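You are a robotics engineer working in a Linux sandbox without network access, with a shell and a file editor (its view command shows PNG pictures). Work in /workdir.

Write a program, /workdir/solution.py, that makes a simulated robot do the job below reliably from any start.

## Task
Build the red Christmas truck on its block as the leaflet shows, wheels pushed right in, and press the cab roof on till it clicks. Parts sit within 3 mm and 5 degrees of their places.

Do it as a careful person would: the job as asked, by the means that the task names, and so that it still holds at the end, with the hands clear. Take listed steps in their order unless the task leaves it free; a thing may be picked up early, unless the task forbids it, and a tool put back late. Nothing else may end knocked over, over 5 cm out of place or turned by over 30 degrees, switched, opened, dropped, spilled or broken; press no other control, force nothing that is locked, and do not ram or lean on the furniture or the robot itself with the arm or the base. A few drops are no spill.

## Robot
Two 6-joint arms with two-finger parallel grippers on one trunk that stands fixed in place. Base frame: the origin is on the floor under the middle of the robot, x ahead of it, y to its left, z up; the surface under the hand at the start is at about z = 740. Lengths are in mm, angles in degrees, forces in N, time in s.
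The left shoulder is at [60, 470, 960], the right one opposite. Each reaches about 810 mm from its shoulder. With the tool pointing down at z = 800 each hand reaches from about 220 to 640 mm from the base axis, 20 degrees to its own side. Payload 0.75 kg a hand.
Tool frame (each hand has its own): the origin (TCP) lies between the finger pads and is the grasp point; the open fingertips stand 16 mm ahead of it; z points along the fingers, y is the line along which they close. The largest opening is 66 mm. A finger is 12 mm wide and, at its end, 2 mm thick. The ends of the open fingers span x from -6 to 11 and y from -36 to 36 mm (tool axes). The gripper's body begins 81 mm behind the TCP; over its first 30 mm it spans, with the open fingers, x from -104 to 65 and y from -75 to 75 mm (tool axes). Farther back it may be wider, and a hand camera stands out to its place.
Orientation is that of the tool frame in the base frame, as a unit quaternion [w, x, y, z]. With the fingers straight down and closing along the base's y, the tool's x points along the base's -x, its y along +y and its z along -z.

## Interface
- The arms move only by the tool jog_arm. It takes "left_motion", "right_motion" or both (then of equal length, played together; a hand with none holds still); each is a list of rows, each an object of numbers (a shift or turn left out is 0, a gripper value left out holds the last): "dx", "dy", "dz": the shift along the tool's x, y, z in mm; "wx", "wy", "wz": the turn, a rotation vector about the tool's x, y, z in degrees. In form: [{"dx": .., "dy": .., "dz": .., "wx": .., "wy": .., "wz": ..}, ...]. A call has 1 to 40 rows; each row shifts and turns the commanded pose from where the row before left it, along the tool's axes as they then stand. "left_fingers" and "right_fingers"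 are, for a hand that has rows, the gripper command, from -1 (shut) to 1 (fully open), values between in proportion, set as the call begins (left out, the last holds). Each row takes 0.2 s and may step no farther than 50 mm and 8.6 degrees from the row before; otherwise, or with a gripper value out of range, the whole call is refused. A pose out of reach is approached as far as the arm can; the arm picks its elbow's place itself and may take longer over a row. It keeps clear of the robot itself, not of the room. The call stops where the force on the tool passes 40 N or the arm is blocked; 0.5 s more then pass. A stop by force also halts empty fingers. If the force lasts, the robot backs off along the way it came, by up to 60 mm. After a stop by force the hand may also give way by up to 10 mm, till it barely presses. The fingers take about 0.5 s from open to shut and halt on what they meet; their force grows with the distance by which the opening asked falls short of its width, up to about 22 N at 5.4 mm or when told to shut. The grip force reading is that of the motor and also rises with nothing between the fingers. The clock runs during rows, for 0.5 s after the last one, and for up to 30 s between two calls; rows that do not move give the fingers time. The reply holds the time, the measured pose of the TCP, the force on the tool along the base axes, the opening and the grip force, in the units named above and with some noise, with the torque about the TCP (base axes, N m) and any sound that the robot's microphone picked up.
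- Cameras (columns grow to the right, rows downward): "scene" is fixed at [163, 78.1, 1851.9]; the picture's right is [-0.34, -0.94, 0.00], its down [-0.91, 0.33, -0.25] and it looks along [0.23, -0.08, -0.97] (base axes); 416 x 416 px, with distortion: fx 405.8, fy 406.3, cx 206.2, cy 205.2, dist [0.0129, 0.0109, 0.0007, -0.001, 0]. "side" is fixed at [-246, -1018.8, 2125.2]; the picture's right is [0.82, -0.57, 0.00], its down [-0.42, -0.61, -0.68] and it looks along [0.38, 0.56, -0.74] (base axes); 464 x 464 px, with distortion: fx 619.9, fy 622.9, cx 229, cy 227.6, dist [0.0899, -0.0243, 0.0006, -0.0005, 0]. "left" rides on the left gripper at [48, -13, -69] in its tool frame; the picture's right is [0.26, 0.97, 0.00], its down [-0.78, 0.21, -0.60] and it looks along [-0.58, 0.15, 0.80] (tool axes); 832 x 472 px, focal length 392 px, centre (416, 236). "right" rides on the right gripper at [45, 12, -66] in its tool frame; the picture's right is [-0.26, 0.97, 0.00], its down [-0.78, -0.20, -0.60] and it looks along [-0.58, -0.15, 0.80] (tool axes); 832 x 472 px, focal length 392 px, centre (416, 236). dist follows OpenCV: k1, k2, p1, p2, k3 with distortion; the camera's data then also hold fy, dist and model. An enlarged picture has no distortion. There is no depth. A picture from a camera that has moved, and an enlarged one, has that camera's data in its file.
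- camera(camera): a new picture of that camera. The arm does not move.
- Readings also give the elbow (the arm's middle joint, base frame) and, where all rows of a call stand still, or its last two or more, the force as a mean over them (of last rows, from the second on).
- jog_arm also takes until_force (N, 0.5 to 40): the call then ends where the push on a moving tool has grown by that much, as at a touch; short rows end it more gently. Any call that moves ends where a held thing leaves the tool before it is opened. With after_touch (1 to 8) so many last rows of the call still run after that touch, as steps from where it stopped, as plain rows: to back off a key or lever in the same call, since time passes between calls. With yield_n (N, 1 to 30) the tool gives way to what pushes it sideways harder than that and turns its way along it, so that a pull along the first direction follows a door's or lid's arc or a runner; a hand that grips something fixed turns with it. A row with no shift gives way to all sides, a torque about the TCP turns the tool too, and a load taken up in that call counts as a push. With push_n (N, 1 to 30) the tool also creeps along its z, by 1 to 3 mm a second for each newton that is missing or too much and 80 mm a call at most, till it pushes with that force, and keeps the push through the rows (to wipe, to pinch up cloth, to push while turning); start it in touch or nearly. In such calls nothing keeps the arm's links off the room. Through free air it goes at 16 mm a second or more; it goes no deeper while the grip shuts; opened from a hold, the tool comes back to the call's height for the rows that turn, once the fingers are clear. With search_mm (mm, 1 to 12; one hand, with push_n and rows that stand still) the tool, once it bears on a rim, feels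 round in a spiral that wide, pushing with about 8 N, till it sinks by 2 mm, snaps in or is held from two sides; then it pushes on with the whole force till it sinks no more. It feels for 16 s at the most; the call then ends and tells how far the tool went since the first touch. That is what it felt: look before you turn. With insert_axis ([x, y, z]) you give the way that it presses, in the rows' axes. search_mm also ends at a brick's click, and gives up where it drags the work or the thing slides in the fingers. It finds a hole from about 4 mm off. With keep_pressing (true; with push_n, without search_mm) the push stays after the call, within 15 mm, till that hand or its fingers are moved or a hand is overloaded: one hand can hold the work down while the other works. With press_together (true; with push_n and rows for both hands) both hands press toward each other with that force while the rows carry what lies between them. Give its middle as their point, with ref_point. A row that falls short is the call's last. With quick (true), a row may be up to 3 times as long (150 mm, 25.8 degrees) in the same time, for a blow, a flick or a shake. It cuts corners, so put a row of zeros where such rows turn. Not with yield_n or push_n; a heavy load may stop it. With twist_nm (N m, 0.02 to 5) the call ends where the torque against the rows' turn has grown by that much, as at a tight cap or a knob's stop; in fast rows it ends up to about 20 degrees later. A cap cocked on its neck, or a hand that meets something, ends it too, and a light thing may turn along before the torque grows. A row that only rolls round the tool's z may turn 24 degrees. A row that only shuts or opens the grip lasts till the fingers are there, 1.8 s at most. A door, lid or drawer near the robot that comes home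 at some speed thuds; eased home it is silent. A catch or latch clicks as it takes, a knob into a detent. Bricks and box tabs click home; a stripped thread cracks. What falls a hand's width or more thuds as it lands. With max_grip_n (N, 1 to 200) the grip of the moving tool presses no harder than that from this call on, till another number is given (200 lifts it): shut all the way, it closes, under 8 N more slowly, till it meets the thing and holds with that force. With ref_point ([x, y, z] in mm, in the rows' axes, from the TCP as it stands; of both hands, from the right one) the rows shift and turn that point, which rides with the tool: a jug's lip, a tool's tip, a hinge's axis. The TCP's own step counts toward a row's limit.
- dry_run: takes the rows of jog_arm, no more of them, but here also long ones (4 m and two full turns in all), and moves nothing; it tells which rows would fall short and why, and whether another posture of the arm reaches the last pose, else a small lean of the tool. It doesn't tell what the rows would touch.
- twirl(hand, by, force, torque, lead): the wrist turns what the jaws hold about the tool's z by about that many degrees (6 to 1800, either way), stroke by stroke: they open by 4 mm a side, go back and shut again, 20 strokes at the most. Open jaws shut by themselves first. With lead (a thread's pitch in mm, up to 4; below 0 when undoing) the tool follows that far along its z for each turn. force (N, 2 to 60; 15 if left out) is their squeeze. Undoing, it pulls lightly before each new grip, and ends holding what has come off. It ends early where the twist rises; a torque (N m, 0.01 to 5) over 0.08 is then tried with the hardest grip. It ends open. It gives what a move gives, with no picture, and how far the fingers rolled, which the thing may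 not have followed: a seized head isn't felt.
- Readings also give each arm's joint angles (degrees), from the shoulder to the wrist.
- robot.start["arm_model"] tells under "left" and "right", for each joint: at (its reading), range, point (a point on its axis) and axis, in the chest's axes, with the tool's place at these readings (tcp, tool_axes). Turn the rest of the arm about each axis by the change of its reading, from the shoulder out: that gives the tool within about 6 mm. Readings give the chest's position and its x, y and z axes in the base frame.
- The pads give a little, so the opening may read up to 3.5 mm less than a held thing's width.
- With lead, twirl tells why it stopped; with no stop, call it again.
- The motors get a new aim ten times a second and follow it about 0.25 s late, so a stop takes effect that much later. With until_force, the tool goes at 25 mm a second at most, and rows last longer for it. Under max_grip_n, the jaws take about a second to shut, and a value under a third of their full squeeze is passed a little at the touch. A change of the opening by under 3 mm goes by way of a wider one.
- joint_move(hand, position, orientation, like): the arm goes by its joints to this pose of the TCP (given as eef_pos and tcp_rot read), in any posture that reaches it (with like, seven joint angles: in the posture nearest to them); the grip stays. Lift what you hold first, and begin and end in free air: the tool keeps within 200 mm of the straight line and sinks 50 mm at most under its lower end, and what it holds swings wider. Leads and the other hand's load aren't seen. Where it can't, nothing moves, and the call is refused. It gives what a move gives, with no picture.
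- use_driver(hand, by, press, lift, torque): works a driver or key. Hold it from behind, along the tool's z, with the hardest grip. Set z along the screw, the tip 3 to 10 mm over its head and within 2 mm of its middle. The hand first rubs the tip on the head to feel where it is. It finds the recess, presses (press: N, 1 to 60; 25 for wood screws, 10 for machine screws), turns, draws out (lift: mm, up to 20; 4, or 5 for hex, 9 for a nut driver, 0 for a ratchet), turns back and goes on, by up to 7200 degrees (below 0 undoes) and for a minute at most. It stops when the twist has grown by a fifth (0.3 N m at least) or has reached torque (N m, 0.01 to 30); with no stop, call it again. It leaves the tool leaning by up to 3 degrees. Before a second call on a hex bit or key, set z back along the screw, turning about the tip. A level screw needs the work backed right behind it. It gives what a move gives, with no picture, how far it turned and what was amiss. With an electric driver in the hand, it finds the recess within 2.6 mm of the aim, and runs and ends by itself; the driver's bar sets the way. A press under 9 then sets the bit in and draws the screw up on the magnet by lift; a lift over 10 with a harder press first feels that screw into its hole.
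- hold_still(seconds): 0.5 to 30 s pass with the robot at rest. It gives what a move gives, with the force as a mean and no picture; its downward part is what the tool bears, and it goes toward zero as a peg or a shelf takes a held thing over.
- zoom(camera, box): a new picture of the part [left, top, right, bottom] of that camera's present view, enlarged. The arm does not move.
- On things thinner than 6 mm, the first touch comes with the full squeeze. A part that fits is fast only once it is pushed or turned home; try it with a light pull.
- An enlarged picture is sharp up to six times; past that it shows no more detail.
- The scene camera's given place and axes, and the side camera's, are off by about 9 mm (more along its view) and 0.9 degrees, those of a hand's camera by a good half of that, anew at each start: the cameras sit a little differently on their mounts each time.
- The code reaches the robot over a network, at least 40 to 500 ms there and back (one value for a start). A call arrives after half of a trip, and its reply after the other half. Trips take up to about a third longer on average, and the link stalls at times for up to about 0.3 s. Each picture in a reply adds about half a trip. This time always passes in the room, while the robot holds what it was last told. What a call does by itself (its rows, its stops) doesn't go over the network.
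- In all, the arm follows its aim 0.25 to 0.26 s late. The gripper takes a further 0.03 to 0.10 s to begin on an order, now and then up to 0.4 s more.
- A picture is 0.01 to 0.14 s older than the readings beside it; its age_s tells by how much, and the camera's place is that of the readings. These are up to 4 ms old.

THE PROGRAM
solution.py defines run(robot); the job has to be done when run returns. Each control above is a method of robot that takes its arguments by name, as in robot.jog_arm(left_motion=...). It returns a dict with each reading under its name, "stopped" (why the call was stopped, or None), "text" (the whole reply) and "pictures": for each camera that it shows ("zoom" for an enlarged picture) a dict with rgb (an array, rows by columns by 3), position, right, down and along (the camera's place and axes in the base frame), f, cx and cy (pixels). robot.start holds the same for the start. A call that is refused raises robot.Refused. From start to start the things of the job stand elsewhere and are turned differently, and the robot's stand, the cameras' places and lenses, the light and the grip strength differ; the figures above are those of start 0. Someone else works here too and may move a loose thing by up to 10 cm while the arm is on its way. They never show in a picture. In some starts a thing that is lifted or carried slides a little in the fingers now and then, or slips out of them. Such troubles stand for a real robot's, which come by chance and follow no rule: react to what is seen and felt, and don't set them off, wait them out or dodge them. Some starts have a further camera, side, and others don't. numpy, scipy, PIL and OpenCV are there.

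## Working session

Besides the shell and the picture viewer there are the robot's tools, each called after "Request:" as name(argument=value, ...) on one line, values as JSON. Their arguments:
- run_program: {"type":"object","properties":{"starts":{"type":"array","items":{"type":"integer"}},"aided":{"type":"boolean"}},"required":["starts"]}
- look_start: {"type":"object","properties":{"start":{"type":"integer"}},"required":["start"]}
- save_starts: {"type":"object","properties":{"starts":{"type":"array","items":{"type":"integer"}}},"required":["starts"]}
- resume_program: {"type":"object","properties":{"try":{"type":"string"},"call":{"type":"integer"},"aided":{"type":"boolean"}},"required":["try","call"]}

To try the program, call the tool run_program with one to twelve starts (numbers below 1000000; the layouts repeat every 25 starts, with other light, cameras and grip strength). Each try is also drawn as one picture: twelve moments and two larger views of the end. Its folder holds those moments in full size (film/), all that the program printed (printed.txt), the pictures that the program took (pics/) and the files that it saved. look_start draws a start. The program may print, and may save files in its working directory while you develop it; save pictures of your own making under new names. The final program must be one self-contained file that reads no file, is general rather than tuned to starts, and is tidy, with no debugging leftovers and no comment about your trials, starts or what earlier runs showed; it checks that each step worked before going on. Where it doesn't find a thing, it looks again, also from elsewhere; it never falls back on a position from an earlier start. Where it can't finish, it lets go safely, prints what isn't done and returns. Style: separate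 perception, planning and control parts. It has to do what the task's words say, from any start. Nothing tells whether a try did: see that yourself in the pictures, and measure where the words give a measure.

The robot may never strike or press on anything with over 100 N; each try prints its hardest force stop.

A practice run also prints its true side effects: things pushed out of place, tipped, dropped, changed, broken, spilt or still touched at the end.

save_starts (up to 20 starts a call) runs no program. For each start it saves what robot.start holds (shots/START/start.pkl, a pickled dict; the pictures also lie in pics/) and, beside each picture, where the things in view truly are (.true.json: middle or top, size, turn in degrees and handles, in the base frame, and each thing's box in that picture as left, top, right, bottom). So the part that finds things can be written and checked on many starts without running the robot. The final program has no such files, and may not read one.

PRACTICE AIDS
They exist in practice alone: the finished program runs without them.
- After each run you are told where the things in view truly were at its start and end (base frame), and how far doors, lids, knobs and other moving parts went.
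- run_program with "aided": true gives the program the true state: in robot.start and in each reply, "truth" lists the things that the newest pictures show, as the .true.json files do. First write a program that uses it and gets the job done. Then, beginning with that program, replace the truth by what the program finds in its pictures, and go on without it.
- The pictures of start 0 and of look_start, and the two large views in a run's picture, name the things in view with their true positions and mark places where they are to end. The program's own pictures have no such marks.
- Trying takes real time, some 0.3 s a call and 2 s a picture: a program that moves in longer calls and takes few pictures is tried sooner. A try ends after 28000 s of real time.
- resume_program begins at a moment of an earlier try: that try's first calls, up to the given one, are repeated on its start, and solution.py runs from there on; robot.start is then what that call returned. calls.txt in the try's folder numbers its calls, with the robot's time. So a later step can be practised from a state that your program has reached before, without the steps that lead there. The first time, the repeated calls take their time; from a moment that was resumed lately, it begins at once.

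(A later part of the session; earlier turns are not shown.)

```bash
cd /workdir; python3 - <<'E'
import json,glob
for s in range(7,25):
    th={}
    for f in glob.glob(f'shots/{s}/pics/*.true.json'):
        for t in json.load(open(f))['things']:
            th[(t['name'],tuple(t['centre']))]=t
    print(s,len(th),sorted(set(t['name'] for t in th.values())) if s==7 else '', [ (t['centre'],t['yaw']) for t in th.values() if 'chassis' in t['name']])
    print('    tilted:',' | '.join(f"{t['name']} {[int(x) for x in t['centre']]} y{t['yaw']:.0f} t{t['tilt']}" for t in th.values() if t['tilt']>0))
from PIL import Image
W=Image.new('RGB',(416*3,416*3))
for i in range(9):
    W.paste(Image.open(f'runs/003_start0/pics/{i+1:03d}_zoom.png'),(416*(i%3),416*(i//3)))
W.resize((1872,1872),Image.LANCZOS).save('/tmp/z.png')
E
```

```text
7 16 ['bed side', 'cab roof', 'cross panel', 'little fir tree', 'radiator grille', 'stake rail', 'tailgate', 'truck cab', 'truck hood', 'truck wheel'] []
    tilted: 
8 16  [([522.0, -50.0, 781.0], 0.0)]
    tilted: 
9 16  []
    tilted: 
10 16  [([472.0, -50.0, 781.0], 0.0)]
    tilted: 
11 16  [([472.0, -50.0, 781.0], 0.0)]
    tilted: stake rail [572, 112, 763] y-5 t57
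12 16  [([422.0, 50.0, 781.0], 0.0)]
    tilted: 
13 16  [([522.0, -50.0, 781.0], 0.0)]
    tilted: stake rail [670, -228, 768] y32 t100
14 16  [([422.0, 0.0, 781.0], 0.0)]
    tilted: stake rail [607, -154, 753] y-94 t107
15 16  [([472.0, 50.0, 781.0], 0.0)]
    tilted: 
16 16  [([422.0, 0.0, 781.0], 0.0)]
    tilted: truck wheel [221, -84, 758] y-84 t90
17 16  [([472.0, 100.0, 781.0], 0.0)]
    tilted: stake rail [653, -52, 755] y94 t90 | little fir tree [622, -305, 757] y10 t96
18 16  [([422.0, 50.0, 781.0], 0.0)]
    tilted: bed side [623, 21, 755] y-96 t90
19 16  []
    tilted: stake rail [740, -317, 753] y136 t108
20 16  [([472.0, 50.0, 781.0], 0.0)]
    tilted: truck wheel [441, 142, 772] y98 t45 | little fir tree [748, -239, 757] y102 t96
21 16  [([472.0, -50.0, 781.0], 0.0)]
    tilted: 
22 16  [([422.0, 50.0, 781.0], 0.0)]
    tilted: stake rail [514, -275, 752] y-6 t90 | cab roof [259, -274, 753] y178 t8
23 16  [([422.0, 0.0, 781.0], 0.0)]
    tilted: 
24 16  [([472.0, 0.0, 781.0], 0.0)]
    tilted: stake rail [675, 321, 749] y1 t97
```

View /tmp/z.png

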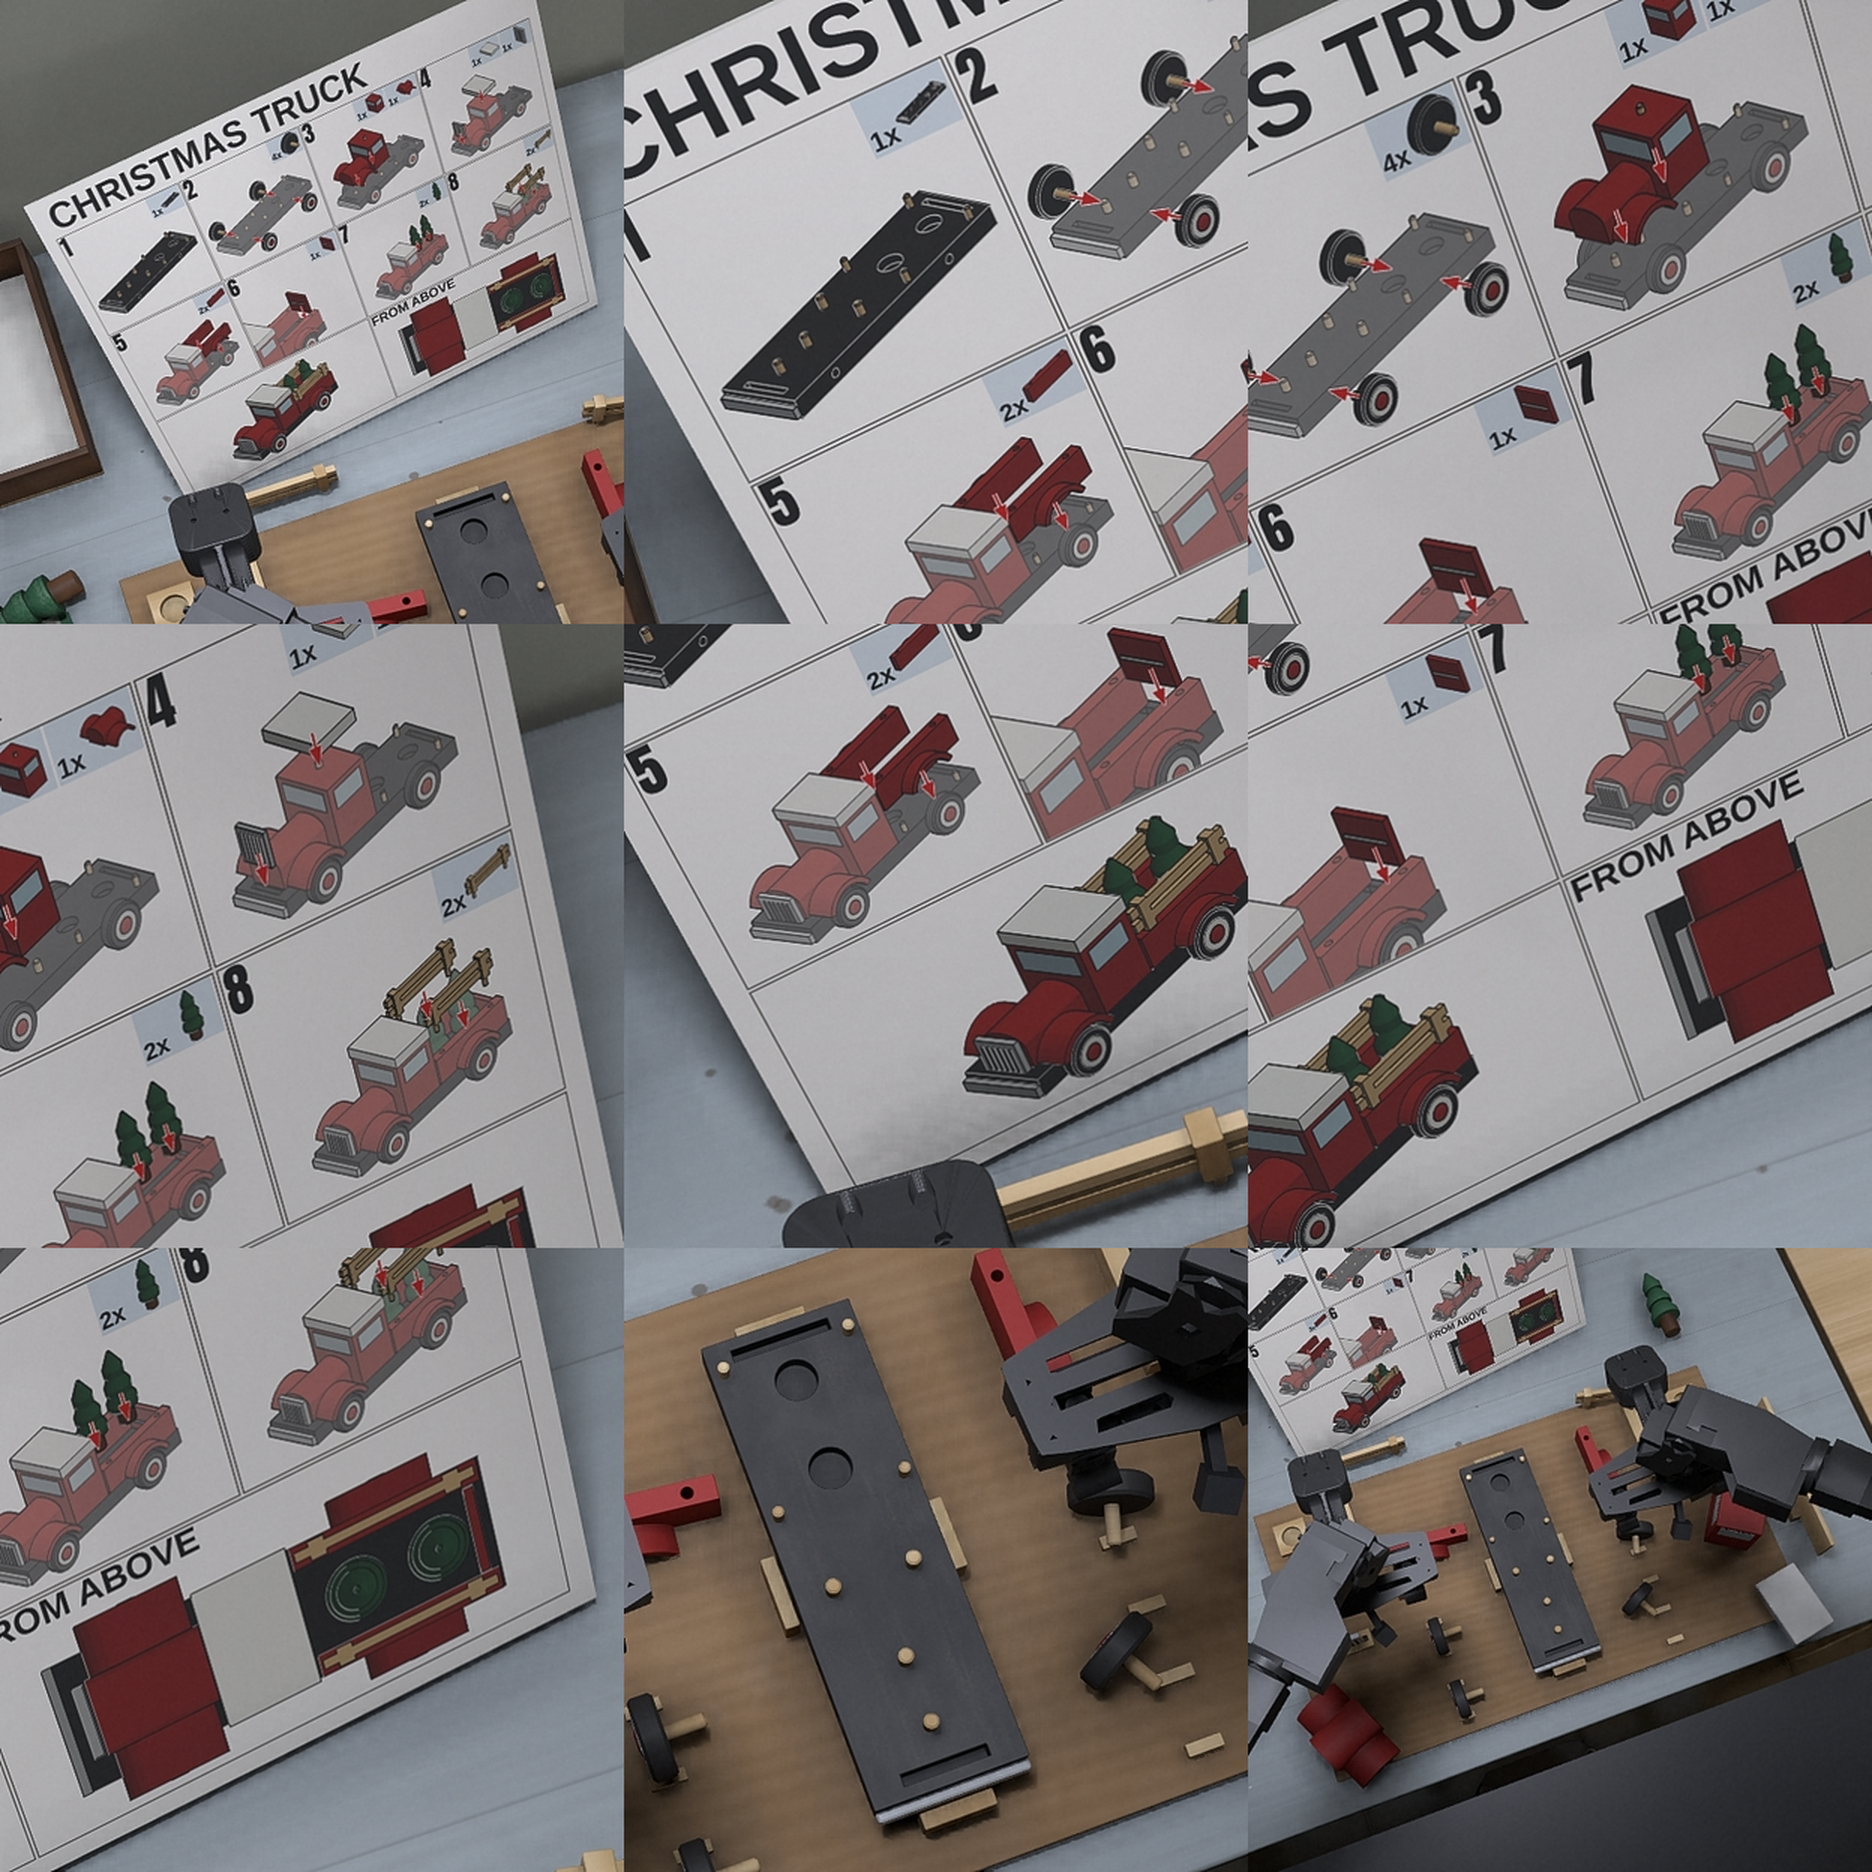

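View /workdir/runs/003_start0/film.png

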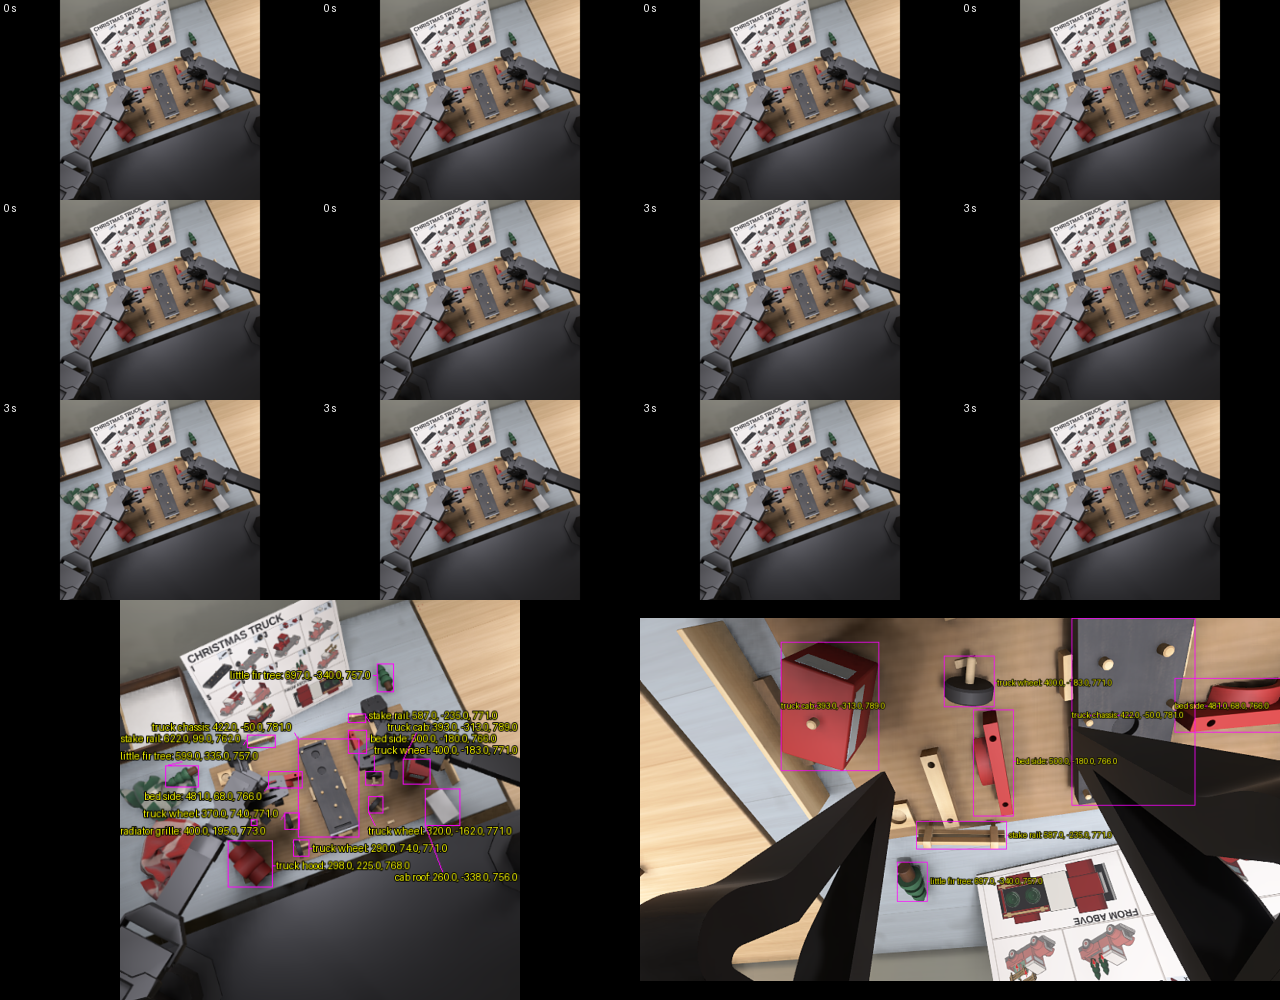

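```bash
cd /workdir; python3 - <<'E'
import json,glob,pickle
names={}
for s in range(25):
    th={}
    for f in glob.glob(f'shots/{s}/pics/*.true.json'):
        for t in json.load(open(f))['things']:
            th[(t['name'],tuple(t['centre']))]=t
    for t in th.values(): names.setdefault((t['name'],tuple(t['size'])),[]).append(s)
    d=pickle.load(open(f'shots/{s}/start.pkl','rb'))
    p=d['pictures']
    print(s,list(p), p['scene']['position'],p['scene']['f'],p['left']['f'],p['left']['rgb'].shape,d['left_eef_pos'],d['right_eef_pos'],d['chest position'],[ (t['centre'],t['yaw']) for t in th.values() if 'cross' in t['name']])
for k,v in names.items(): print(k,len(v))
E
cat > solution.py <<'E'
import pickle, numpy as np, time, os
def run(robot):
    print(os.getcwd(), os.cpu_count())
    def T(name,**k):
        t=time.time()
        try: r=getattr(robot,name)(**k)
        except robot.Refused as e:
            print(name,'REFUSED',e); return
        print(name,round(time.time()-t,2),type(r),type(r['pictures']),list(r['pictures']),r['text'].replace('\n','; '))
        return r
    T('jog_arm',left_motion=[{'dy':40}]*5,right_motion=[{'dy':-40}]*5)
    T('jog_arm',left_motion=[{'dy':10}]*5)
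    T('jog_arm',left_motion=[{'dy':0}]*40,left_fingers=-1)
    T('camera',camera='left')
    T('camera',camera='scene')
    T('zoom',camera='left',box=[300,100,520,225])
    T('zoom',camera='scene',box=[100,100,240,170])
    T('hold_still',seconds=1)
    T('dry_run',left_motion=[{'dx':-600}])
    T('dry_run',left_motion=[{'wz':170}])
    T('joint_move',hand='left',position=[400,200,900],orientation=[0,0,1,0])
E
```

```text
0 ['scene', 'right', 'left', 'side'] [ 163.    78.1 1851.9] 405.8 391.9 (472, 832, 3) [390.1, 146.5, 977.9] [380.7, -168.1, 978.1] [0.1, 0.0, 960.0] []
1 ['scene', 'right', 'left', 'side'] [ 342.9 -290.1 1779.6] 437.0 391.9 (472, 832, 3) [382.4, 165.7, 978.4] [320.5, -147.5, 1019.3] [0.1, 0.0, 960.0] []
2 ['scene', 'right', 'left', 'side'] [ 167.3  242.7 1713.7] 383.7 391.9 (472, 832, 3) [399.6, 328.3, 1024.3] [339.2, -95.4, 1015.8] [-0.1, 0.0, 960.0] []
3 ['scene', 'right', 'left', 'side'] [  82.8 -176.6 1747.7] 344.1 391.9 (472, 832, 3) [410.6, 271.2, 1032.4] [329.8, -125.9, 1002.7] [-0.2, -0.2, 959.9] []
4 ['scene', 'right', 'left', 'side'] [ 577.    38.8 1917.5] 396.0 391.9 (472, 832, 3) [324.6, 718.6, 1054.5] [273.3, -92.3, 1057.5] [0.3, -0.1, 960.1] []
5 ['scene', 'right', 'left', 'side'] [ 256.7   64.2 1754.4] 398.1 391.9 (472, 832, 3) [327.8, 259.9, 1059.2] [351.5, -28.5, 1001.6] [0.0, 0.1, 959.9] []
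6 ['scene', 'right', 'left', 'side'] [ 264.9   10.8 1794. ] 404.8 391.9 (472, 832, 3) [261.8, 123.1, 1088.3] [328.1, -129.8, 1044.8] [-0.2, -0.1, 959.9] []
7 ['scene', 'right', 'left', 'side'] [ 152.8 -370.4 1884.2] 476.6 391.9 (472, 832, 3) [336.0, 248.4, 1083.8] [358.3, -672.8, 967.7] [-0.1, -0.0, 960.1] [([497.0, -765.0, 804.0], -90.0)]
8 ['scene', 'right', 'left', 'side'] [ 271.9 -262.4 1793.3] 391.4 391.9 (472, 832, 3) [336.7, 103.8, 978.4] [330.1, -123.1, 1008.0] [-0.0, 0.2, 960.2] []
9 ['scene', 'right', 'left', 'side'] [ 238.2 -110.5 1742.8] 382.8 391.9 (472, 832, 3) [378.0, 176.0, 998.5] [400.6, -230.0, 1027.9] [0.0, 0.1, 960.0] []
10 ['scene', 'right', 'left', 'side'] [ 247.7 -145.9 1778. ] 415.5 391.9 (472, 832, 3) [330.5, 123.0, 1013.7] [270.4, -100.8, 1079.9] [0.3, -0.1, 959.8] []
11 ['scene', 'right', 'left', 'side'] [ 148.8  362.8 1949.3] 538.7 391.9 (472, 832, 3) [410.5, 771.5, 969.8] [309.3, -170.9, 1068.6] [-0.1, -0.0, 960.0] []
12 ['scene', 'right', 'left', 'side'] [ 214.2 -154.1 1740.1] 350.6 391.9 (472, 832, 3) [381.6, 240.5, 1041.5] [334.5, -111.2, 1051.2] [-0.0, 0.1, 960.0] []
13 ['scene', 'right', 'left', 'side'] [ 235.1  236.2 1904.5] 501.3 391.9 (472, 832, 3) [337.9, 703.9, 1057.2] [358.5, -214.8, 1059.5] [0.0, 0.1, 960.1] []
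14 ['scene', 'right', 'left', 'side'] [  84.8  -99.5 2148.7] 555.9 391.9 (472, 832, 3) [399.0, 242.5, 1021.7] [334.8, -108.7, 977.7] [0.0, 0.1, 960.1] []
15 ['scene', 'right', 'left', 'side'] [ 312.5 -277.  1757. ] 391.3 391.9 (472, 832, 3) [435.3, 316.9, 1013.4] [347.2, -58.8, 977.4] [0.1, -0.0, 960.1] []
16 ['scene', 'right', 'left', 'side'] [ 438.2  -36.3 1826.6] 346.8 391.9 (472, 832, 3) [263.4, 119.4, 1067.6] [341.5, -86.4, 1007.7] [0.0, 0.0, 960.1] []
17 ['scene', 'right', 'left', 'side'] [ 624.7  -85.4 1800.7] 374.7 391.9 (472, 832, 3) [333.7, 252.7, 1090.4] [349.5, -43.4, 976.8] [-0.1, 0.0, 960.1] []
18 ['scene', 'right', 'left', 'side'] [ 683.  -282.4 2105.9] 530.9 391.9 (472, 832, 3) [319.7, 150.6, 1033.0] [346.7, -62.5, 1019.1] [-0.0, -0.1, 959.8] []
19 ['scene', 'right', 'left', 'side'] [ 246.   -69.9 1938.1] 505.5 391.9 (472, 832, 3) [302.8, 182.2, 1098.0] [410.6, -772.9, 971.9] [-0.0, -0.0, 960.0] [([497.0, -815.0, 804.0], -90.0)]
20 ['scene', 'right', 'left', 'side'] [ 247.7  -69.1 1813.3] 405.7 391.9 (472, 832, 3) [377.6, 252.0, 1006.9] [337.3, -101.4, 978.5] [0.2, 0.0, 960.0] []
21 ['scene', 'right', 'left', 'side'] [ 265.5 -238.2 1781.2] 387.1 391.9 (472, 832, 3) [319.6, 151.0, 1033.0] [320.6, -146.7, 1046.6] [0.0, 0.1, 959.9] []
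22 ['scene', 'right', 'left', 'side'] [ 230.9 -214.8 1733.5] 365.2 391.9 (472, 832, 3) [383.0, 283.2, 1030.3] [278.8, -74.0, 1047.0] [-0.2, 0.1, 960.0] []
23 ['scene', 'right', 'left', 'side'] [ 218.9  -69.9 1805.1] 458.4 391.9 (472, 832, 3) [386.7, 155.1, 978.1] [329.7, -124.9, 1044.4] [0.2, 0.2, 959.7] []
24 ['scene', 'right', 'left', 'side'] [ 262.3 -121.3 1864.7] 444.4 391.9 (472, 832, 3) [356.7, 217.8, 1052.6] [276.8, -79.7, 1054.0] [0.0, -0.2, 960.1] []
('truck wheel', (46.0, 36.0, 45.0)) 100
('bed side', (116.0, 30.0, 34.0)) 50
('stake rail', (112.0, 12.0, 44.0)) 50
('little fir tree', (38.0, 38.0, 100.0)) 50
('truck hood', (70.0, 116.0, 38.0)) 25
('truck cab', (56.0, 84.0, 80.0)) 25
('radiator grille', (6.0, 46.0, 44.0)) 25
('tailgate', (6.0, 54.0, 44.0)) 25
('cab roof', (58.0, 88.0, 14.0)) 25
('truck chassis', (270.0, 84.0, 32.0)) 22
('cross panel', (99.0, 4.0, 118.0)) 2
('plywood divider', (206.0, 6.0, 50.0)) 1
```

Request:
run_program(starts=[0])

```text
start 0: the program ran to its end; ended at 18 s after 11 calls; force stops 0; side effects: none; picture: runs/004_start0/film.png
truly, at the start (base frame, mm): truck wheel middle [290.0, 74.0, 771.0], turned 180.0 degrees; truck wheel middle [370.0, 74.0, 771.0], turned 180.0 degrees; bed side middle [481.0, 68.0, 766.0], turned -96.0 degrees; stake rail middle [622.0, 99.0, 762.0], turned 89.0 degrees; little fir tree middle [599.0, 335.0, 757.0], turned 8.0 degrees; truck wheel middle [320.0, -162.0, 771.0], turned 119.0 degrees; truck wheel middle [400.0, -183.0, 771.0], turned 72.0 degrees; bed side middle [500.0, -180.0, 766.0], turned 0.0 degrees; stake rail middle [587.0, -235.0, 771.0], turned 79.0 degrees; little fir tree middle [697.0, -340.0, 757.0], turned -92.0 degrees; truck hood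 middle [298.0, 225.0, 768.0], turned 115.0 degrees; truck cab middle [393.0, -313.0, 789.0], turned 57.0 degrees; radiator grille middle [400.0, 195.0, 773.0], turned 0.0 degrees; tailgate middle [470.0, 210.0, 773.0], turned 0.0 degrees; cab roof middle [260.0, -338.0, 756.0], turned -79.0 degrees; truck chassis middle [422.0, -50.0, 781.0], turned 0.0 degrees
truly, at the end (base frame, mm): truck wheel middle [290.0, 74.0, 771.0], turned 180.0 degrees; truck wheel middle [370.0, 74.0, 771.0], turned 180.0 degrees; bed side middle [481.0, 68.0, 766.0], turned -96.0 degrees; stake rail middle [622.0, 99.0, 762.0], turned 89.0 degrees; little fir tree middle [599.0, 335.0, 757.0], turned 8.0 degrees; truck wheel middle [320.0, -162.0, 771.0], turned 119.0 degrees; truck wheel middle [400.0, -183.0, 771.0], turned 72.0 degrees; bed side middle [500.0, -180.0, 766.0], turned 0.0 degrees; stake rail middle [587.0, -235.0, 771.0], turned 79.0 degrees; little fir tree middle [697.0, -340.0, 757.0], turned -92.0 degrees; truck hood middle [298.0, 225.0, 768.0], turned 115.0 degrees; truck cab middle [393.0, -313.0, 789.0], turned 57.0 degrees; radiator grille middle [400.0, 195.0, 773.0], turned 0.0 degrees; tailgate middle [470.0, 210.0, 773.0], turned 0.0 degrees; cab roof middle [260.0, -338.0, 756.0], turned -79.0 degrees; plywood divider middle [410.0, -400.0, 768.0], turned 0.0 degrees
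0.12, 0.11, -0.01]; right_grip_width: 65.9; right_grasp_force: 0.0; right_joint angles: [17.5, -0.9, 0.0, 107.4, 0.1, 74.9, 17.3]; right_elbow: [112.1, -452.9, 1260.9]; left joints allow a turn about the tool's z of: [180.0, -160.0]; chest position: [0.1, 0.0, 960.0]; chest axes: [[1.0, 0.0, 0.0], [0.0, 1.0, 0.0], [0.0, 0.0, 1.0]]
camera 1.51 <class 'dict'> <class 'dict'> ['left'] taken
camera 0.73 <class 'dict'> <class 'dict'> ['scene'] taken
zoom 0.89 <class 'dict'> <class 'dict'> ['zoom'] 3.78 times; it has an f, cx and cy of its own
zoom 0.77 <class 'dict'> <class 'dict'> ['zoom'] 2.98 times; it has an f, cx and cy of its own
hold_still 1.13 <class 'dict'> <class 'dict'> [] time: 15.6; left_eef_pos: [391.7, 395.4, 977.5]; left_tcp_rot: [-0.012, 0.003, 1.0, 0.001]; left_contact_force: [5.1, -1.7, -0.8]; left_mean force: [5.4, -1.35, -0.06]; left_torque: [0.1, 0.08, -0.03]; left_grip_width: 0.0; left_grasp_force: 16.6; left_joint angles: [12.5, -0.5, 0.0, 106.6, 0.2, 75.4, 12.1]; left_elbow: [115.0, 457.9, 1261.1]; right_eef_pos: [381.8, -367.9, 976.1]; right_tcp_rot: [-0.011, -0.002, 1.0, -0.003]; right_contact_force: [4.8, 1.8, 0.4]; right_mean force: [5.22, 1.78, -0.39]; right_torque: [-0.1, 0.05, 0.02]; right_grip_width: 65.9; right_grasp_force: 0.0; right_joint angles: [17.5, -0.9, 0.0, 107.4, 0.1, 74.9, 17.3]; right_elbow: [112.1, -452.9, 1260.9]; chest position: [0.1, 0.0, 960.0]; chest axes: [[1.0, 0.0, 0.0], [0.0, 1.0, 0.0], [0.0, 0.0, 1.0]]
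dry_run 0.31 <class 'dict'> <class 'dict'> [] left hand would fall short: row 1 (row 1: the arm is stretched; short by 372.0 mm and 0.0 degrees; no clear posture reaches the last pose from here)
dry_run 0.23 <class 'dict'> <class 'dict'> [] every row is in reach
joint_move 0.88 <class 'dict'> <class 'dict'> [] time: 17.5; left_eef_pos: [394.5, 202.6, 894.4]; left_tcp_rot: [-0.009, 0.003, 1.0, 0.005]; left_contact_force: [-8.0, 5.9, 0.2]; left_torque: [0.1, 0.28, 0.03]; left_grip_width: 0.0; left_grasp_force: 16.9; left_joint angles: [38.5, 20.3, 0.0, 94.6, 0.2, 66.2, 38.1]; left_elbow: [185.1, 370.0, 1220.8]; right_eef_pos: [381.7, -368.0, 976.2]; right_tcp_rot: [-0.011, -0.002, 1.0, -0.003]; right_contact_force: [5.0, 3.0, -0.6]; right_torque: [-0.08, 0.1, 0.02]; right_grip_width: 65.9; right_grasp_force: 0.1; right_joint angles: [17.5, -0.9, 0.0, 107.4, 0.1, 74.9, 17.3]; right_elbow: [112.1, -453.9, 1261.1]; chest position: [0.1, 0.0, 960.0]; chest axes: [[1.0, 0.0, 0.0], [0.0, 1.0, 0.0], [0.0, 0.0, 1.0]]
```

```bash
cd /workdir; cat $(ls -d runs/* | tail -1)/printed.txt; ls $(ls -d runs/* | tail -1)/pics
```

```text
/workdir/runs/004_start0 2
jog_arm 1.05 <class 'dict'> <class 'dict'> [] time: 1.7; left_eef_pos: [392.5, 347.4, 978.1]; left_tcp_rot: [-0.011, 0.0, 1.0, 0.003]; left_contact_force: [10.1, -5.1, 1.6]; left_torque: [0.12, 0.24, 0.02]; left_grip_width: 65.9; left_grasp_force: 0.1; left_joint angles: [20.2, 2.0, 0.0, 103.4, 0.0, 76.0, 20.1]; left_elbow: [125.8, 446.0, 1257.8]; right_eef_pos: [383.4, -367.5, 976.4]; right_tcp_rot: [-0.011, 0.0, 1.0, -0.003]; right_contact_force: [10.5, 3.4, 2.6]; right_torque: [-0.17, 0.27, 0.04]; right_grip_width: 65.9; right_grasp_force: 0.0; right_joint angles: [17.6, -0.6, 0.0, 106.9, 0.0, 75.1, 17.5]; right_elbow: [114.0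, -453.0, 1261.1]; left joints allow a turn about the tool's z of: [190.0, -150.0]; right joints allow a turn about the tool's z of: [150.0, -190.0]; chest position: [0.1, 0.0, 960.0]; chest axes: [[1.0, 0.0, 0.0], [0.0, 1.0, 0.0], [0.0, 0.0, 1.0]]
jog_arm 0.98 <class 'dict'> <class 'dict'> [] time: 3.4; left_eef_pos: [392.9, 394.9, 977.7]; left_tcp_rot: [-0.012, 0.002, 1.0, 0.003]; left_contact_force: [10.3, -2.8, 2.3]; left_torque: [0.09, 0.23, 0.0]; left_grip_width: 65.9; left_grasp_force: 0.1; left_joint angles: [12.7, -0.3, 0.0, 106.4, 0.1, 75.4, 12.4]; left_elbow: [116.9, 457.1, 1260.1]; right_eef_pos: [382.8, -367.8, 975.9]; right_tcp_rot: [-0.012, -0.002, 1.0, -0.003]; right_contact_force: [9.8, 3.7, 1.0]; right_torque: [-0.21, 0.25, 0.03]; right_grip_width: 65.9; right_grasp_force: 0.0; right_joint angles: [17.5, -0.7, 0.0, 107.2, 0.1, 75.0, 17.3]; right_elbow: [113.2, -453.1, 1261.1]; left joints allow a turn about the tool's z of: [180.0, -160.0]; chest position: [0.1, 0.0, 960.0]; chest axes: [[1.0, 0.0, 0.0], [0.0, 1.0, 0.0], [0.0, 0.0, 1.0]]
jog_arm 4.35 <class 'dict'> <class 'dict'> [] time: 12.5; left_eef_pos: [391.8, 395.4, 977.4]; left_tcp_rot: [-0.013, 0.003, 1.0, 0.001]; left_contact_force: [5.7, -2.2, 0.5]; left_mean force: [7.68, -1.93, 0.22]; left_torque: [0.11, 0.06, -0.03]; left_grip_width: 0.0; left_grasp_force: 17.0; left_joint angles: [12.5, -0.5, 0.0, 106.6, 0.2, 75.4, 12.1]; left_elbow: [116.0, 458.0, 1260.0]; right_eef_pos: [381.9, -367.9, 976.0]; right_tcp_rot: [-0.011, -0.002, 1.0, -0.003]; right_contact_force: [6.2, 2.1, -0.3]; right_mean force: [7.47, 2.56, 0.43]; right_torque: [-0.12, 0.11, -0.01]; right_grip_width: 65.9; right_grasp_force: 0.0; right_joint angles: [17.5, -0.9, 0.0, 107.4, 0.1, 74.9, 17.3]; right_elbow: [112.1, -452.9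, 1260.9]; left joints allow a turn about the tool's z of: [180.0, -160.0]; chest position: [0.1, 0.0, 960.0]; chest axes: [[1.0, 0.0, 0.0], [0.0, 1.0, 0.0], [0.0, 0.0, 1.0]]
camera 1.51 <class 'dict'> <class 'dict'> ['left'] taken
camera 0.73 <class 'dict'> <class 'dict'> ['scene'] taken
zoom 0.89 <class 'dict'> <class 'dict'> ['zoom'] 3.78 times; it has an f, cx and cy of its own
zoom 0.77 <class 'dict'> <class 'dict'> ['zoom'] 2.98 times; it has an f, cx and cy of its own
hold_still 1.13 <class 'dict'> <class 'dict'> [] time: 15.6; left_eef_pos: [391.7, 395.4, 977.5]; left_tcp_rot: [-0.012, 0.003, 1.0, 0.001]; left_contact_force: [5.1, -1.7, -0.8]; left_mean force: [5.4, -1.35, -0.06]; left_torque: [0.1, 0.08, -0.03]; left_grip_width: 0.0; left_grasp_force: 16.6; left_joint angles: [12.5, -0.5, 0.0, 106.6, 0.2, 75.4, 12.1]; left_elbow: [115.0, 457.9, 1261.1]; right_eef_pos: [381.8, -367.9, 976.1]; right_tcp_rot: [-0.011, -0.002, 1.0, -0.003]; right_contact_force: [4.8, 1.8, 0.4]; right_mean force: [5.22, 1.78, -0.39]; right_torque: [-0.1, 0.05, 0.02]; right_grip_width: 65.9; right_grasp_force: 0.0; right_joint angles: [17.5, -0.9, 0.0, 107.4, 0.1, 74.9, 17.3]; right_elbow: [112.1, -452.9, 1260.9]; chest position: [0.1, 0.0, 960.0]; chest axes: [[1.0, 0.0, 0.0], [0.0, 1.0, 0.0], [0.0, 0.0, 1.0]]
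dry_run 0.31 <class 'dict'> <class 'dict'> [] left hand would fall short: row 1 (row 1: the arm is stretched; short by 372.0 mm and 0.0 degrees; no clear posture reaches the last pose from here)
dry_run 0.23 <class 'dict'> <class 'dict'> [] every row is in reach
joint_move 0.88 <class 'dict'> <class 'dict'> [] time: 17.5; left_eef_pos: [394.5, 202.6, 894.4]; left_tcp_rot: [-0.009, 0.003, 1.0, 0.005]; left_contact_force: [-8.0, 5.9, 0.2]; left_torque: [0.1, 0.28, 0.03]; left_grip_width: 0.0; left_grasp_force: 16.9; left_joint angles: [38.5, 20.3, 0.0, 94.6, 0.2, 66.2, 38.1]; left_elbow: [185.1, 370.0, 1220.8]; right_eef_pos: [381.7, -368.0, 976.2]; right_tcp_rot: [-0.011, -0.002, 1.0, -0.003]; right_contact_force: [5.0, 3.0, -0.6]; right_torque: [-0.08, 0.1, 0.02]; right_grip_width: 65.9; right_grasp_force: 0.1; right_joint angles: [17.5, -0.9, 0.0, 107.4, 0.1, 74.9, 17.3]; right_elbow: [112.1, -453.9, 1261.1]; chest position: [0.1, 0.0, 960.0]; chest axes: [[1.0, 0.0, 0.0], [0.0, 1.0, 0.0], [0.0, 0.0, 1.0]]
000_left.json
000_left.png
000_right.json
000_right.png
000_scene.json
000_scene.png
000_side.json
000_side.png
005_left.json
005_left.png
006_scene.json
006_scene.png
007_zoom.json
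007_zoom.png
008_zoom.json
008_zoom.png
```

```bash
mkdir -p /workdir/dev && cd /workdir && cat > dev/x0.py <<'E'
"""first experiments: simple mover"""
import numpy as np, pickle, time
from scipy.spatial.transform import Rotation as Rot
def pose(R=None,p=(0,0,0)):
    T=np.eye(4); T[:3,3]=p
    if R is not None: T[:3,:3]=R
    return T
def rv(v): return Rot.from_rotvec(np.radians(v)).as_matrix()
def logr(R): return np.degrees(Rot.from_matrix(R[:3,:3]).as_rotvec())
inv=np.linalg.inv
def read(r,h): return pose(Rot.from_quat(r[h+'_tcp_rot'],scalar_first=True).as_matrix(),r[h+'_eef_pos'])
def campose(p):
    R=np.stack([p['right'],p['down'],p['along']],1); u,s,vt=np.linalg.svd(R)
    return pose(u@vt,p['position'])
def row(A,B):
    D=inv(A)@B
    return dict(zip(['dx','dy','dz','wx','wy','wz'],map(float,np.r_[D[:3,3],logr(D)])))
def interp(A,B,n):
    w=logr(inv(A)@B)
    return [pose(A[:3,:3]@rv(w*k/n),A[:3,3]+(B[:3,3]-A[:3,3])*k/n) for k in range(1,n+1)]
DOWN=np.diag([-1.,1,-1])
class Arm:
    def __init__(s,robot,h):
        s.r=robot;s.h=h;s.last=robot.start;s.cmd=read(robot.start,h)
        s.sg=1 if h=='left' else -1
        if h in robot.start['pictures']: s.cam=inv(s.cmd)@campose(robot.start['pictures'][h])
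    def jm(s,T,**k):
        s.last=s.r.joint_move(hand=s.h,position=T[:3,3].tolist(),orientation=Rot.from_matrix(T[:3,:3]).as_quat(scalar_first=True).tolist(),**k); s.cmd=T; return s.last
    def path(s,Ts,fingers=None,**k):
        while Ts:
            rows=[]
            for T in Ts[:40]: rows.append(row(s.cmd,T)); s.cmd=T
            Ts=Ts[40:]
            if fingers is not None: k[s.h+'_fingers']=fingers
            s.last=s.r.jog_arm(**{s.h+'_motion':rows},**k)
            if s.last['stopped']: print('STOP',s.last['stopped'])
        return s.last
    def go(s,T,step=45,**k):
        n=int(max(np.linalg.norm(T[:3,3]-s.cmd[:3,3])/step,np.linalg.norm(logr(inv(s.cmd)@T))/8))+1
        return s.path(interp(s.cmd,T,n),**k)
    def T(s): return read(s.last,s.h)
    def radial(s,p,tilt=0,roll=0):
        az=np.degrees(np.arctan2(p[1]-470*s.sg,p[0]-60))
        return pose(rv([0,0,az])@rv([0,-tilt,0])@DOWN@rv([0,0,roll]),p)
    def park(s): return s.jm(s.radial([330,620*s.sg,1000]))
def proj(p,X):
    d=np.asarray(X,float)-p['position']; z=d@p['along']; x=d@p['right']/z; y=d@p['down']/z
    k=p.get('dist',[0]*5); r2=x*x+y*y; g=1+k[0]*r2+k[1]*r2*r2
    return np.stack([p['cx']+p['f']*(x*g+2*k[2]*x*y+k[3]*(r2+2*x*x)),p['cy']+p.get('fy',p['f'])*(y*g+k[2]*(r2+2*y*y)+2*k[3]*x*y)],-1)
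def zoom_at(robot,base,cam,X,z=6):
    u=proj(base,X); H,W=base['rgb'].shape[:2]; w=W/z/2; h=H/z/2
    u=np.clip(u,[w,h],[W-w,H-h])
    return robot.zoom(camera=cam,box=[float(u[0]-w),float(u[1]-h),float(u[0]+w),float(u[1]+h)])['pictures']['zoom']
E
cat > solution.py <<'E'
import sys; sys.path.insert(0,'/workdir/dev')
from x0 import *
def run(robot):
    t0=time.time()
    L,R=Arm(robot,'left'),Arm(robot,'right')
    for a in (L,R):
        try: a.park()
        except robot.Refused as e: print(e)
    D={'start':robot.start}
    r=robot.camera(camera='scene'); base=D['scene']=r['pictures']['scene']; D['truth']=r['truth']
    G=np.array([[x,y,750] for x in range(200,801,20) for y in range(-440,461,20)])
    uv=proj(base,G); D['tiles']=[]
    lo=np.clip(uv.min(0),0,416);hi=np.clip(uv.max(0),0,416); s=base['f']*360/np.linalg.norm(base['position']-[480,0,750])
    for x in np.linspace(lo[0],hi[0]-s,int(np.ceil((hi[0]-lo[0]-4)/(s-4)))):
        for y in np.linspace(lo[1],hi[1]-s,int(np.ceil((hi[1]-lo[1]-4)/(s-4)))):
            if ((uv>[x,y])&(uv<[x+s,y+s])).all(1).sum()>2:
                D['tiles'].append(robot.zoom(camera='scene',box=[float(x),float(y),float(x+s),float(y+s)])['pictures']['zoom'])
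    D['z']=[(t,zoom_at(robot,base,'scene',t['centre'])) for t in D['truth']]
    if 'side' in robot.start['pictures']:
        D['zs']=[(t,zoom_at(robot,robot.start['pictures']['side'],'side',t['centre'])) for t in D['truth']]
    pickle.dump(D,open('d.pkl','wb'))
    print(t0%10000,time.time()%10000,len(D['tiles']))
E
```

```text
(no output)
```

Request:
run_program(starts=[0,2,3,11], aided=true)

```text
start 0: the program ran to its end; ended at 19 s after 44 calls; force stops 0; side effects: none; picture: runs/005_start0/film.png
truly, at the start (base frame, mm): truck wheel middle [290.0, 74.0, 771.0], turned 180.0 degrees; truck wheel middle [370.0, 74.0, 771.0], turned 180.0 degrees; bed side middle [481.0, 68.0, 766.0], turned -96.0 degrees; stake rail middle [622.0, 99.0, 762.0], turned 89.0 degrees; little fir tree middle [599.0, 335.0, 757.0], turned 8.0 degrees; truck wheel middle [320.0, -162.0, 771.0], turned 119.0 degrees; truck wheel middle [400.0, -183.0, 771.0], turned 72.0 degrees; bed side middle [500.0, -180.0, 766.0], turned 0.0 degrees; stake rail middle [587.0, -235.0, 771.0], turned 79.0 degrees; little fir tree middle [697.0, -340.0, 757.0], turned -92.0 degrees; truck hood middle [298.0, 225.0, 768.0], turned 115.0 degrees; truck cab middle [393.0, -313.0, 789.0], turned 57.0 degrees; radiator grille middle [400.0, 195.0, 773.0], turned 0.0 degrees; tailgate middle [470.0, 210.0, 773.0], turned 0.0 degrees; cab roof middle [260.0, -338.0, 756.0], turned -79.0 degrees; truck chassis middle [422.0, -50.0, 781.0], turned 0.0 degrees
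truly, at the end (base frame, mm): truck wheel middle [290.0, 74.0, 771.0], turned 180.0 degrees; truck wheel middle [370.0, 74.0, 771.0], turned 180.0 degrees; bed side middle [481.0, 68.0, 766.0], turned -96.0 degrees; stake rail middle [622.0, 99.0, 762.0], turned 89.0 degrees; little fir tree middle [599.0, 335.0, 757.0], turned 8.0 degrees; truck wheel middle [320.0, -162.0, 771.0], turned 119.0 degrees; truck wheel middle [400.0, -183.0, 771.0], turned 72.0 degrees; bed side middle [500.0, -180.0, 766.0], turned 0.0 degrees; stake rail middle [587.0, -235.0, 771.0], turned 79.0 degrees; little fir tree middle [697.0, -340.0, 757.0], turned -92.0 degrees; truck hood middle [298.0, 225.0, 768.0], turned 115.0 degrees; truck cab middle [393.0, -313.0, 789.0], turned 57.0 degrees; radiator grille middle [400.0, 195.0, 773.0], turned 0.0 degrees; tailgate middle [470.0, 210.0, 773.0], turned 0.0 degrees; cab roof middle [260.0, -338.0, 756.0], turned -79.0 degrees; red napkin middle [376.0, 425.0, 756.0], its own corners [[355.0, 524.0, 741.0], [283.0, 417.0, 745.0], [344.0, 330.0, 769.0], [477.0, 463.0, 741.0]], 35% lying open
8281.894634723663 8330.015201807022 9

start 2: the program ran to its end; ended at 18 s after 47 calls; force stops 0; side effects: none; picture: runs/005_start2/film.png
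truly, at the start (base frame, mm): truck wheel middle [340.0, 174.0, 771.0], turned -180.0 degrees; truck wheel middle [413.0, 161.0, 771.0], turned 91.0 degrees; bed side middle [539.0, 148.0, 766.0], turned -164.0 degrees; stake rail middle [593.0, 205.0, 771.0], turned 176.0 degrees; little fir tree middle [575.0, 289.0, 799.0], turned -110.0 degrees; truck wheel middle [340.0, -74.0, 771.0], turned 0.0 degrees; truck wheel middle [420.0, -74.0, 771.0], turned 0.0 degrees; bed side middle [517.0, -57.0, 766.0], turned -156.0 degrees; stake rail middle [591.0, -286.0, 753.0], turned 165.0 degrees; little fir tree middle [697.0, -98.0, 767.0], turned -76.0 degrees; truck hood middle [327.0, 318.0, 768.0], turned -15.0 degrees; truck cab middle [473.0, -198.0, 789.0], turned 83.0 degrees; radiator grille middle [450.0, 295.0, 773.0], turned 0.0 degrees; tailgate middle [520.0, 310.0, 773.0], turned 0.0 degrees; cab roof middle [324.0, -216.0, 756.0], turned 150.0 degrees; truck chassis middle [472.0, 50.0, 781.0], turned 0.0 degrees
truly, at the end (base frame, mm): truck wheel middle [340.0, 174.0, 771.0], turned -180.0 degrees; truck wheel middle [413.0, 161.0, 771.0], turned 91.0 degrees; bed side middle [539.0, 148.0, 766.0], turned -164.0 degrees; stake rail middle [593.0, 205.0, 771.0], turned 176.0 degrees; little fir tree middle [575.0, 289.0, 799.0], turned -110.0 degrees; truck wheel middle [340.0, -74.0, 771.0], turned 0.0 degrees; truck wheel middle [420.0, -74.0, 771.0], turned 0.0 degrees; bed side middle [517.0, -57.0, 766.0], turned -156.0 degrees; stake rail middle [591.0, -286.0, 753.0], turned 165.0 degrees; little fir tree middle [697.0, -98.0, 767.0], turned -76.0 degrees; truck hood middle [327.0, 318.0, 768.0], turned -15.0 degrees; truck cab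 middle [473.0, -198.0, 789.0], turned 83.0 degrees; radiator grille middle [450.0, 295.0, 773.0], turned 0.0 degrees; tailgate middle [520.0, 310.0, 773.0], turned 0.0 degrees; cab roof middle [324.0, -216.0, 756.0], turned 150.0 degrees; cross panel middle [447.0, -765.0, 804.0], turned -90.0 degrees
8274.710468769073 8324.91439819336 12

start 3: the program ran to its end; ended at 14 s after 47 calls; force stops 0; side effects: none; picture: runs/005_start3/film.png
truly, at the start (base frame, mm): truck wheel middle [290.0, 174.0, 771.0], turned -180.0 degrees; truck wheel middle [438.0, 176.0, 771.0], turned -46.0 degrees; bed side middle [604.0, -10.0, 766.0], turned 86.0 degrees; stake rail middle [610.0, 230.0, 752.0], turned 98.0 degrees; little fir tree middle [618.0, 352.0, 790.0], turned 8.0 degrees; truck wheel middle [260.0, -102.0, 771.0], turned -121.0 degrees; truck wheel middle [385.0, -100.0, 771.0], turned 33.0 degrees; bed side middle [478.0, -38.0, 766.0], turned 174.0 degrees; stake rail middle [502.0, -234.0, 753.0], turned -91.0 degrees; little fir tree middle [622.0, -287.0, 790.0], turned 52.0 degrees; truck hood middle [316.0, 273.0, 768.0], turned 171.0 degrees; truck cab middle [380.0, -190.0, 789.0], turned 0.0 degrees; radiator grille middle [400.0, 295.0, 773.0], turned 0.0 degrees; tailgate middle [470.0, 310.0, 773.0], turned 0.0 degrees; cab roof middle [267.0, -208.0, 756.0], turned 122.0 degrees; truck chassis middle [422.0, 50.0, 781.0], turned 0.0 degrees
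truly, at the end (base frame, mm): truck wheel middle [290.0, 174.0, 771.0], turned -180.0 degrees; truck wheel middle [438.0, 176.0, 771.0], turned -46.0 degrees; bed side middle [604.0, -10.0, 766.0], turned 86.0 degrees; stake rail middle [610.0, 230.0, 752.0], turned 98.0 degrees; little fir tree middle [618.0, 352.0, 790.0], turned 8.0 degrees; truck wheel middle [260.0, -102.0, 771.0], turned -121.0 degrees; truck wheel middle [385.0, -100.0, 771.0], turned 33.0 degrees; bed side middle [478.0, -38.0, 766.0], turned 174.0 degrees; stake rail middle [502.0, -234.0, 753.0], turned -91.0 degrees; little fir tree middle [622.0, -287.0, 790.0], turned 52.0 degrees; truck hood middle [316.0, 273.0, 768.0], turned 171.0 degrees; truck cab middle [380.0, -190.0, 789.0], turned 0.0 degrees; radiator grille middle [400.0, 295.0, 773.0], turned 0.0 degrees; tailgate middle [470.0, 310.0, 773.0], turned 0.0 degrees; cab roof middle [267.0, -208.0, 756.0], turned 122.0 degrees; cross panel middle [397.0, -765.0, 804.0], turned -90.0 degrees
8274.444053411484 8322.888175964355 12

start 11: the program ran to its end; ended at 9 s after 44 calls; force stops 0; side effects: none; picture: runs/005_start11/film.png
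truly, at the start (base frame, mm): truck wheel middle [285.0, 92.0, 762.0], turned -80.0 degrees; truck wheel middle [386.0, 85.0, 771.0], turned -128.0 degrees; bed side middle [550.0, 80.0, 766.0], turned 180.0 degrees; stake rail middle [572.0, 112.0, 763.0], turned -5.0 degrees; little fir tree middle [669.0, 220.0, 790.0], turned 60.0 degrees; truck wheel middle [331.0, -191.0, 771.0], turned 132.0 degrees; truck wheel middle [420.0, -174.0, 771.0], turned 0.0 degrees; bed side middle [653.0, -124.0, 766.0], turned 83.0 degrees; stake rail middle [513.0, -180.0, 771.0], turned 19.0 degrees; little fir tree middle [525.0, -294.0, 799.0], turned 32.0 degrees; truck hood middle [367.0, 211.0, 768.0], turned 52.0 degrees; truck cab middle [430.0, -290.0, 789.0], turned 0.0 degrees; radiator grille middle [450.0, 195.0, 773.0], turned 0.0 degrees; tailgate middle [520.0, 210.0, 773.0], turned 0.0 degrees; cab roof middle [319.0, -323.0, 756.0], turned 164.0 degrees; truck chassis middle [472.0, -50.0, 781.0], turned 0.0 degrees
truly, at the end (base frame, mm): truck wheel middle [285.0, 92.0, 762.0], turned -80.0 degrees; truck wheel middle [386.0, 85.0, 771.0], turned -128.0 degrees; bed side middle [550.0, 80.0, 766.0], turned 180.0 degrees; stake rail middle [572.0, 112.0, 763.0], turned -5.0 degrees; little fir tree middle [669.0, 220.0, 790.0], turned 60.0 degrees; truck wheel middle [331.0, -191.0, 771.0], turned 132.0 degrees; truck wheel middle [420.0, -174.0, 771.0], turned 0.0 degrees; bed side middle [653.0, -124.0, 766.0], turned 83.0 degrees; stake rail middle [513.0, -180.0, 771.0], turned 19.0 degrees; little fir tree middle [525.0, -294.0, 799.0], turned 32.0 degrees; truck hood middle [367.0, 211.0, 768.0], turned 52.0 degrees; truck cab middle [430.0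, -290.0, 789.0], turned 0.0 degrees; radiator grille middle [450.0, 195.0, 773.0], turned 0.0 degrees; tailgate middle [520.0, 210.0, 773.0], turned 0.0 degrees; cab roof middle [319.0, -323.0, 756.0], turned 164.0 degrees; red napkin middle [426.0, 425.0, 756.0], its own corners [[405.0, 524.0, 741.0], [333.0, 417.0, 745.0], [394.0, 330.0, 769.0], [527.0, 463.0, 741.0]], 35% lying open
8274.442313194275 8315.753989696503 9
```

```bash
cd /workdir; cat > dev/sheet.py <<'E'
from PIL import Image
import numpy as np
def sheet(ims,path,cols=4,scale=1.0):
    ims=[Image.fromarray(np.ascontiguousarray(i)) if isinstance(i,np.ndarray) else i for i in ims]
    w=max(i.width for i in ims);h=max(i.height for i in ims)
    W=Image.new('RGB',(w*min(cols,len(ims)),h*((len(ims)+cols-1)//cols)))
    for k,i in enumerate(ims): W.paste(i,(w*(k%cols),h*(k//cols)))
    if scale!=1: W=W.resize((int(W.width*scale),int(W.height*scale)),Image.LANCZOS)
    W.save(path)
E
python3 - <<'E'
import sys; sys.path.insert(0,'dev')
from sheet import *; import pickle
D=pickle.load(open('runs/005_start11/d.pkl','rb'))
sheet([p['rgb'] for t,p in D['z'][:16]],'/tmp/a.png')
sheet([p['rgb'] for t,p in D['zs'][:16]],'/tmp/b.png')
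E
```

```text
(no output)
```

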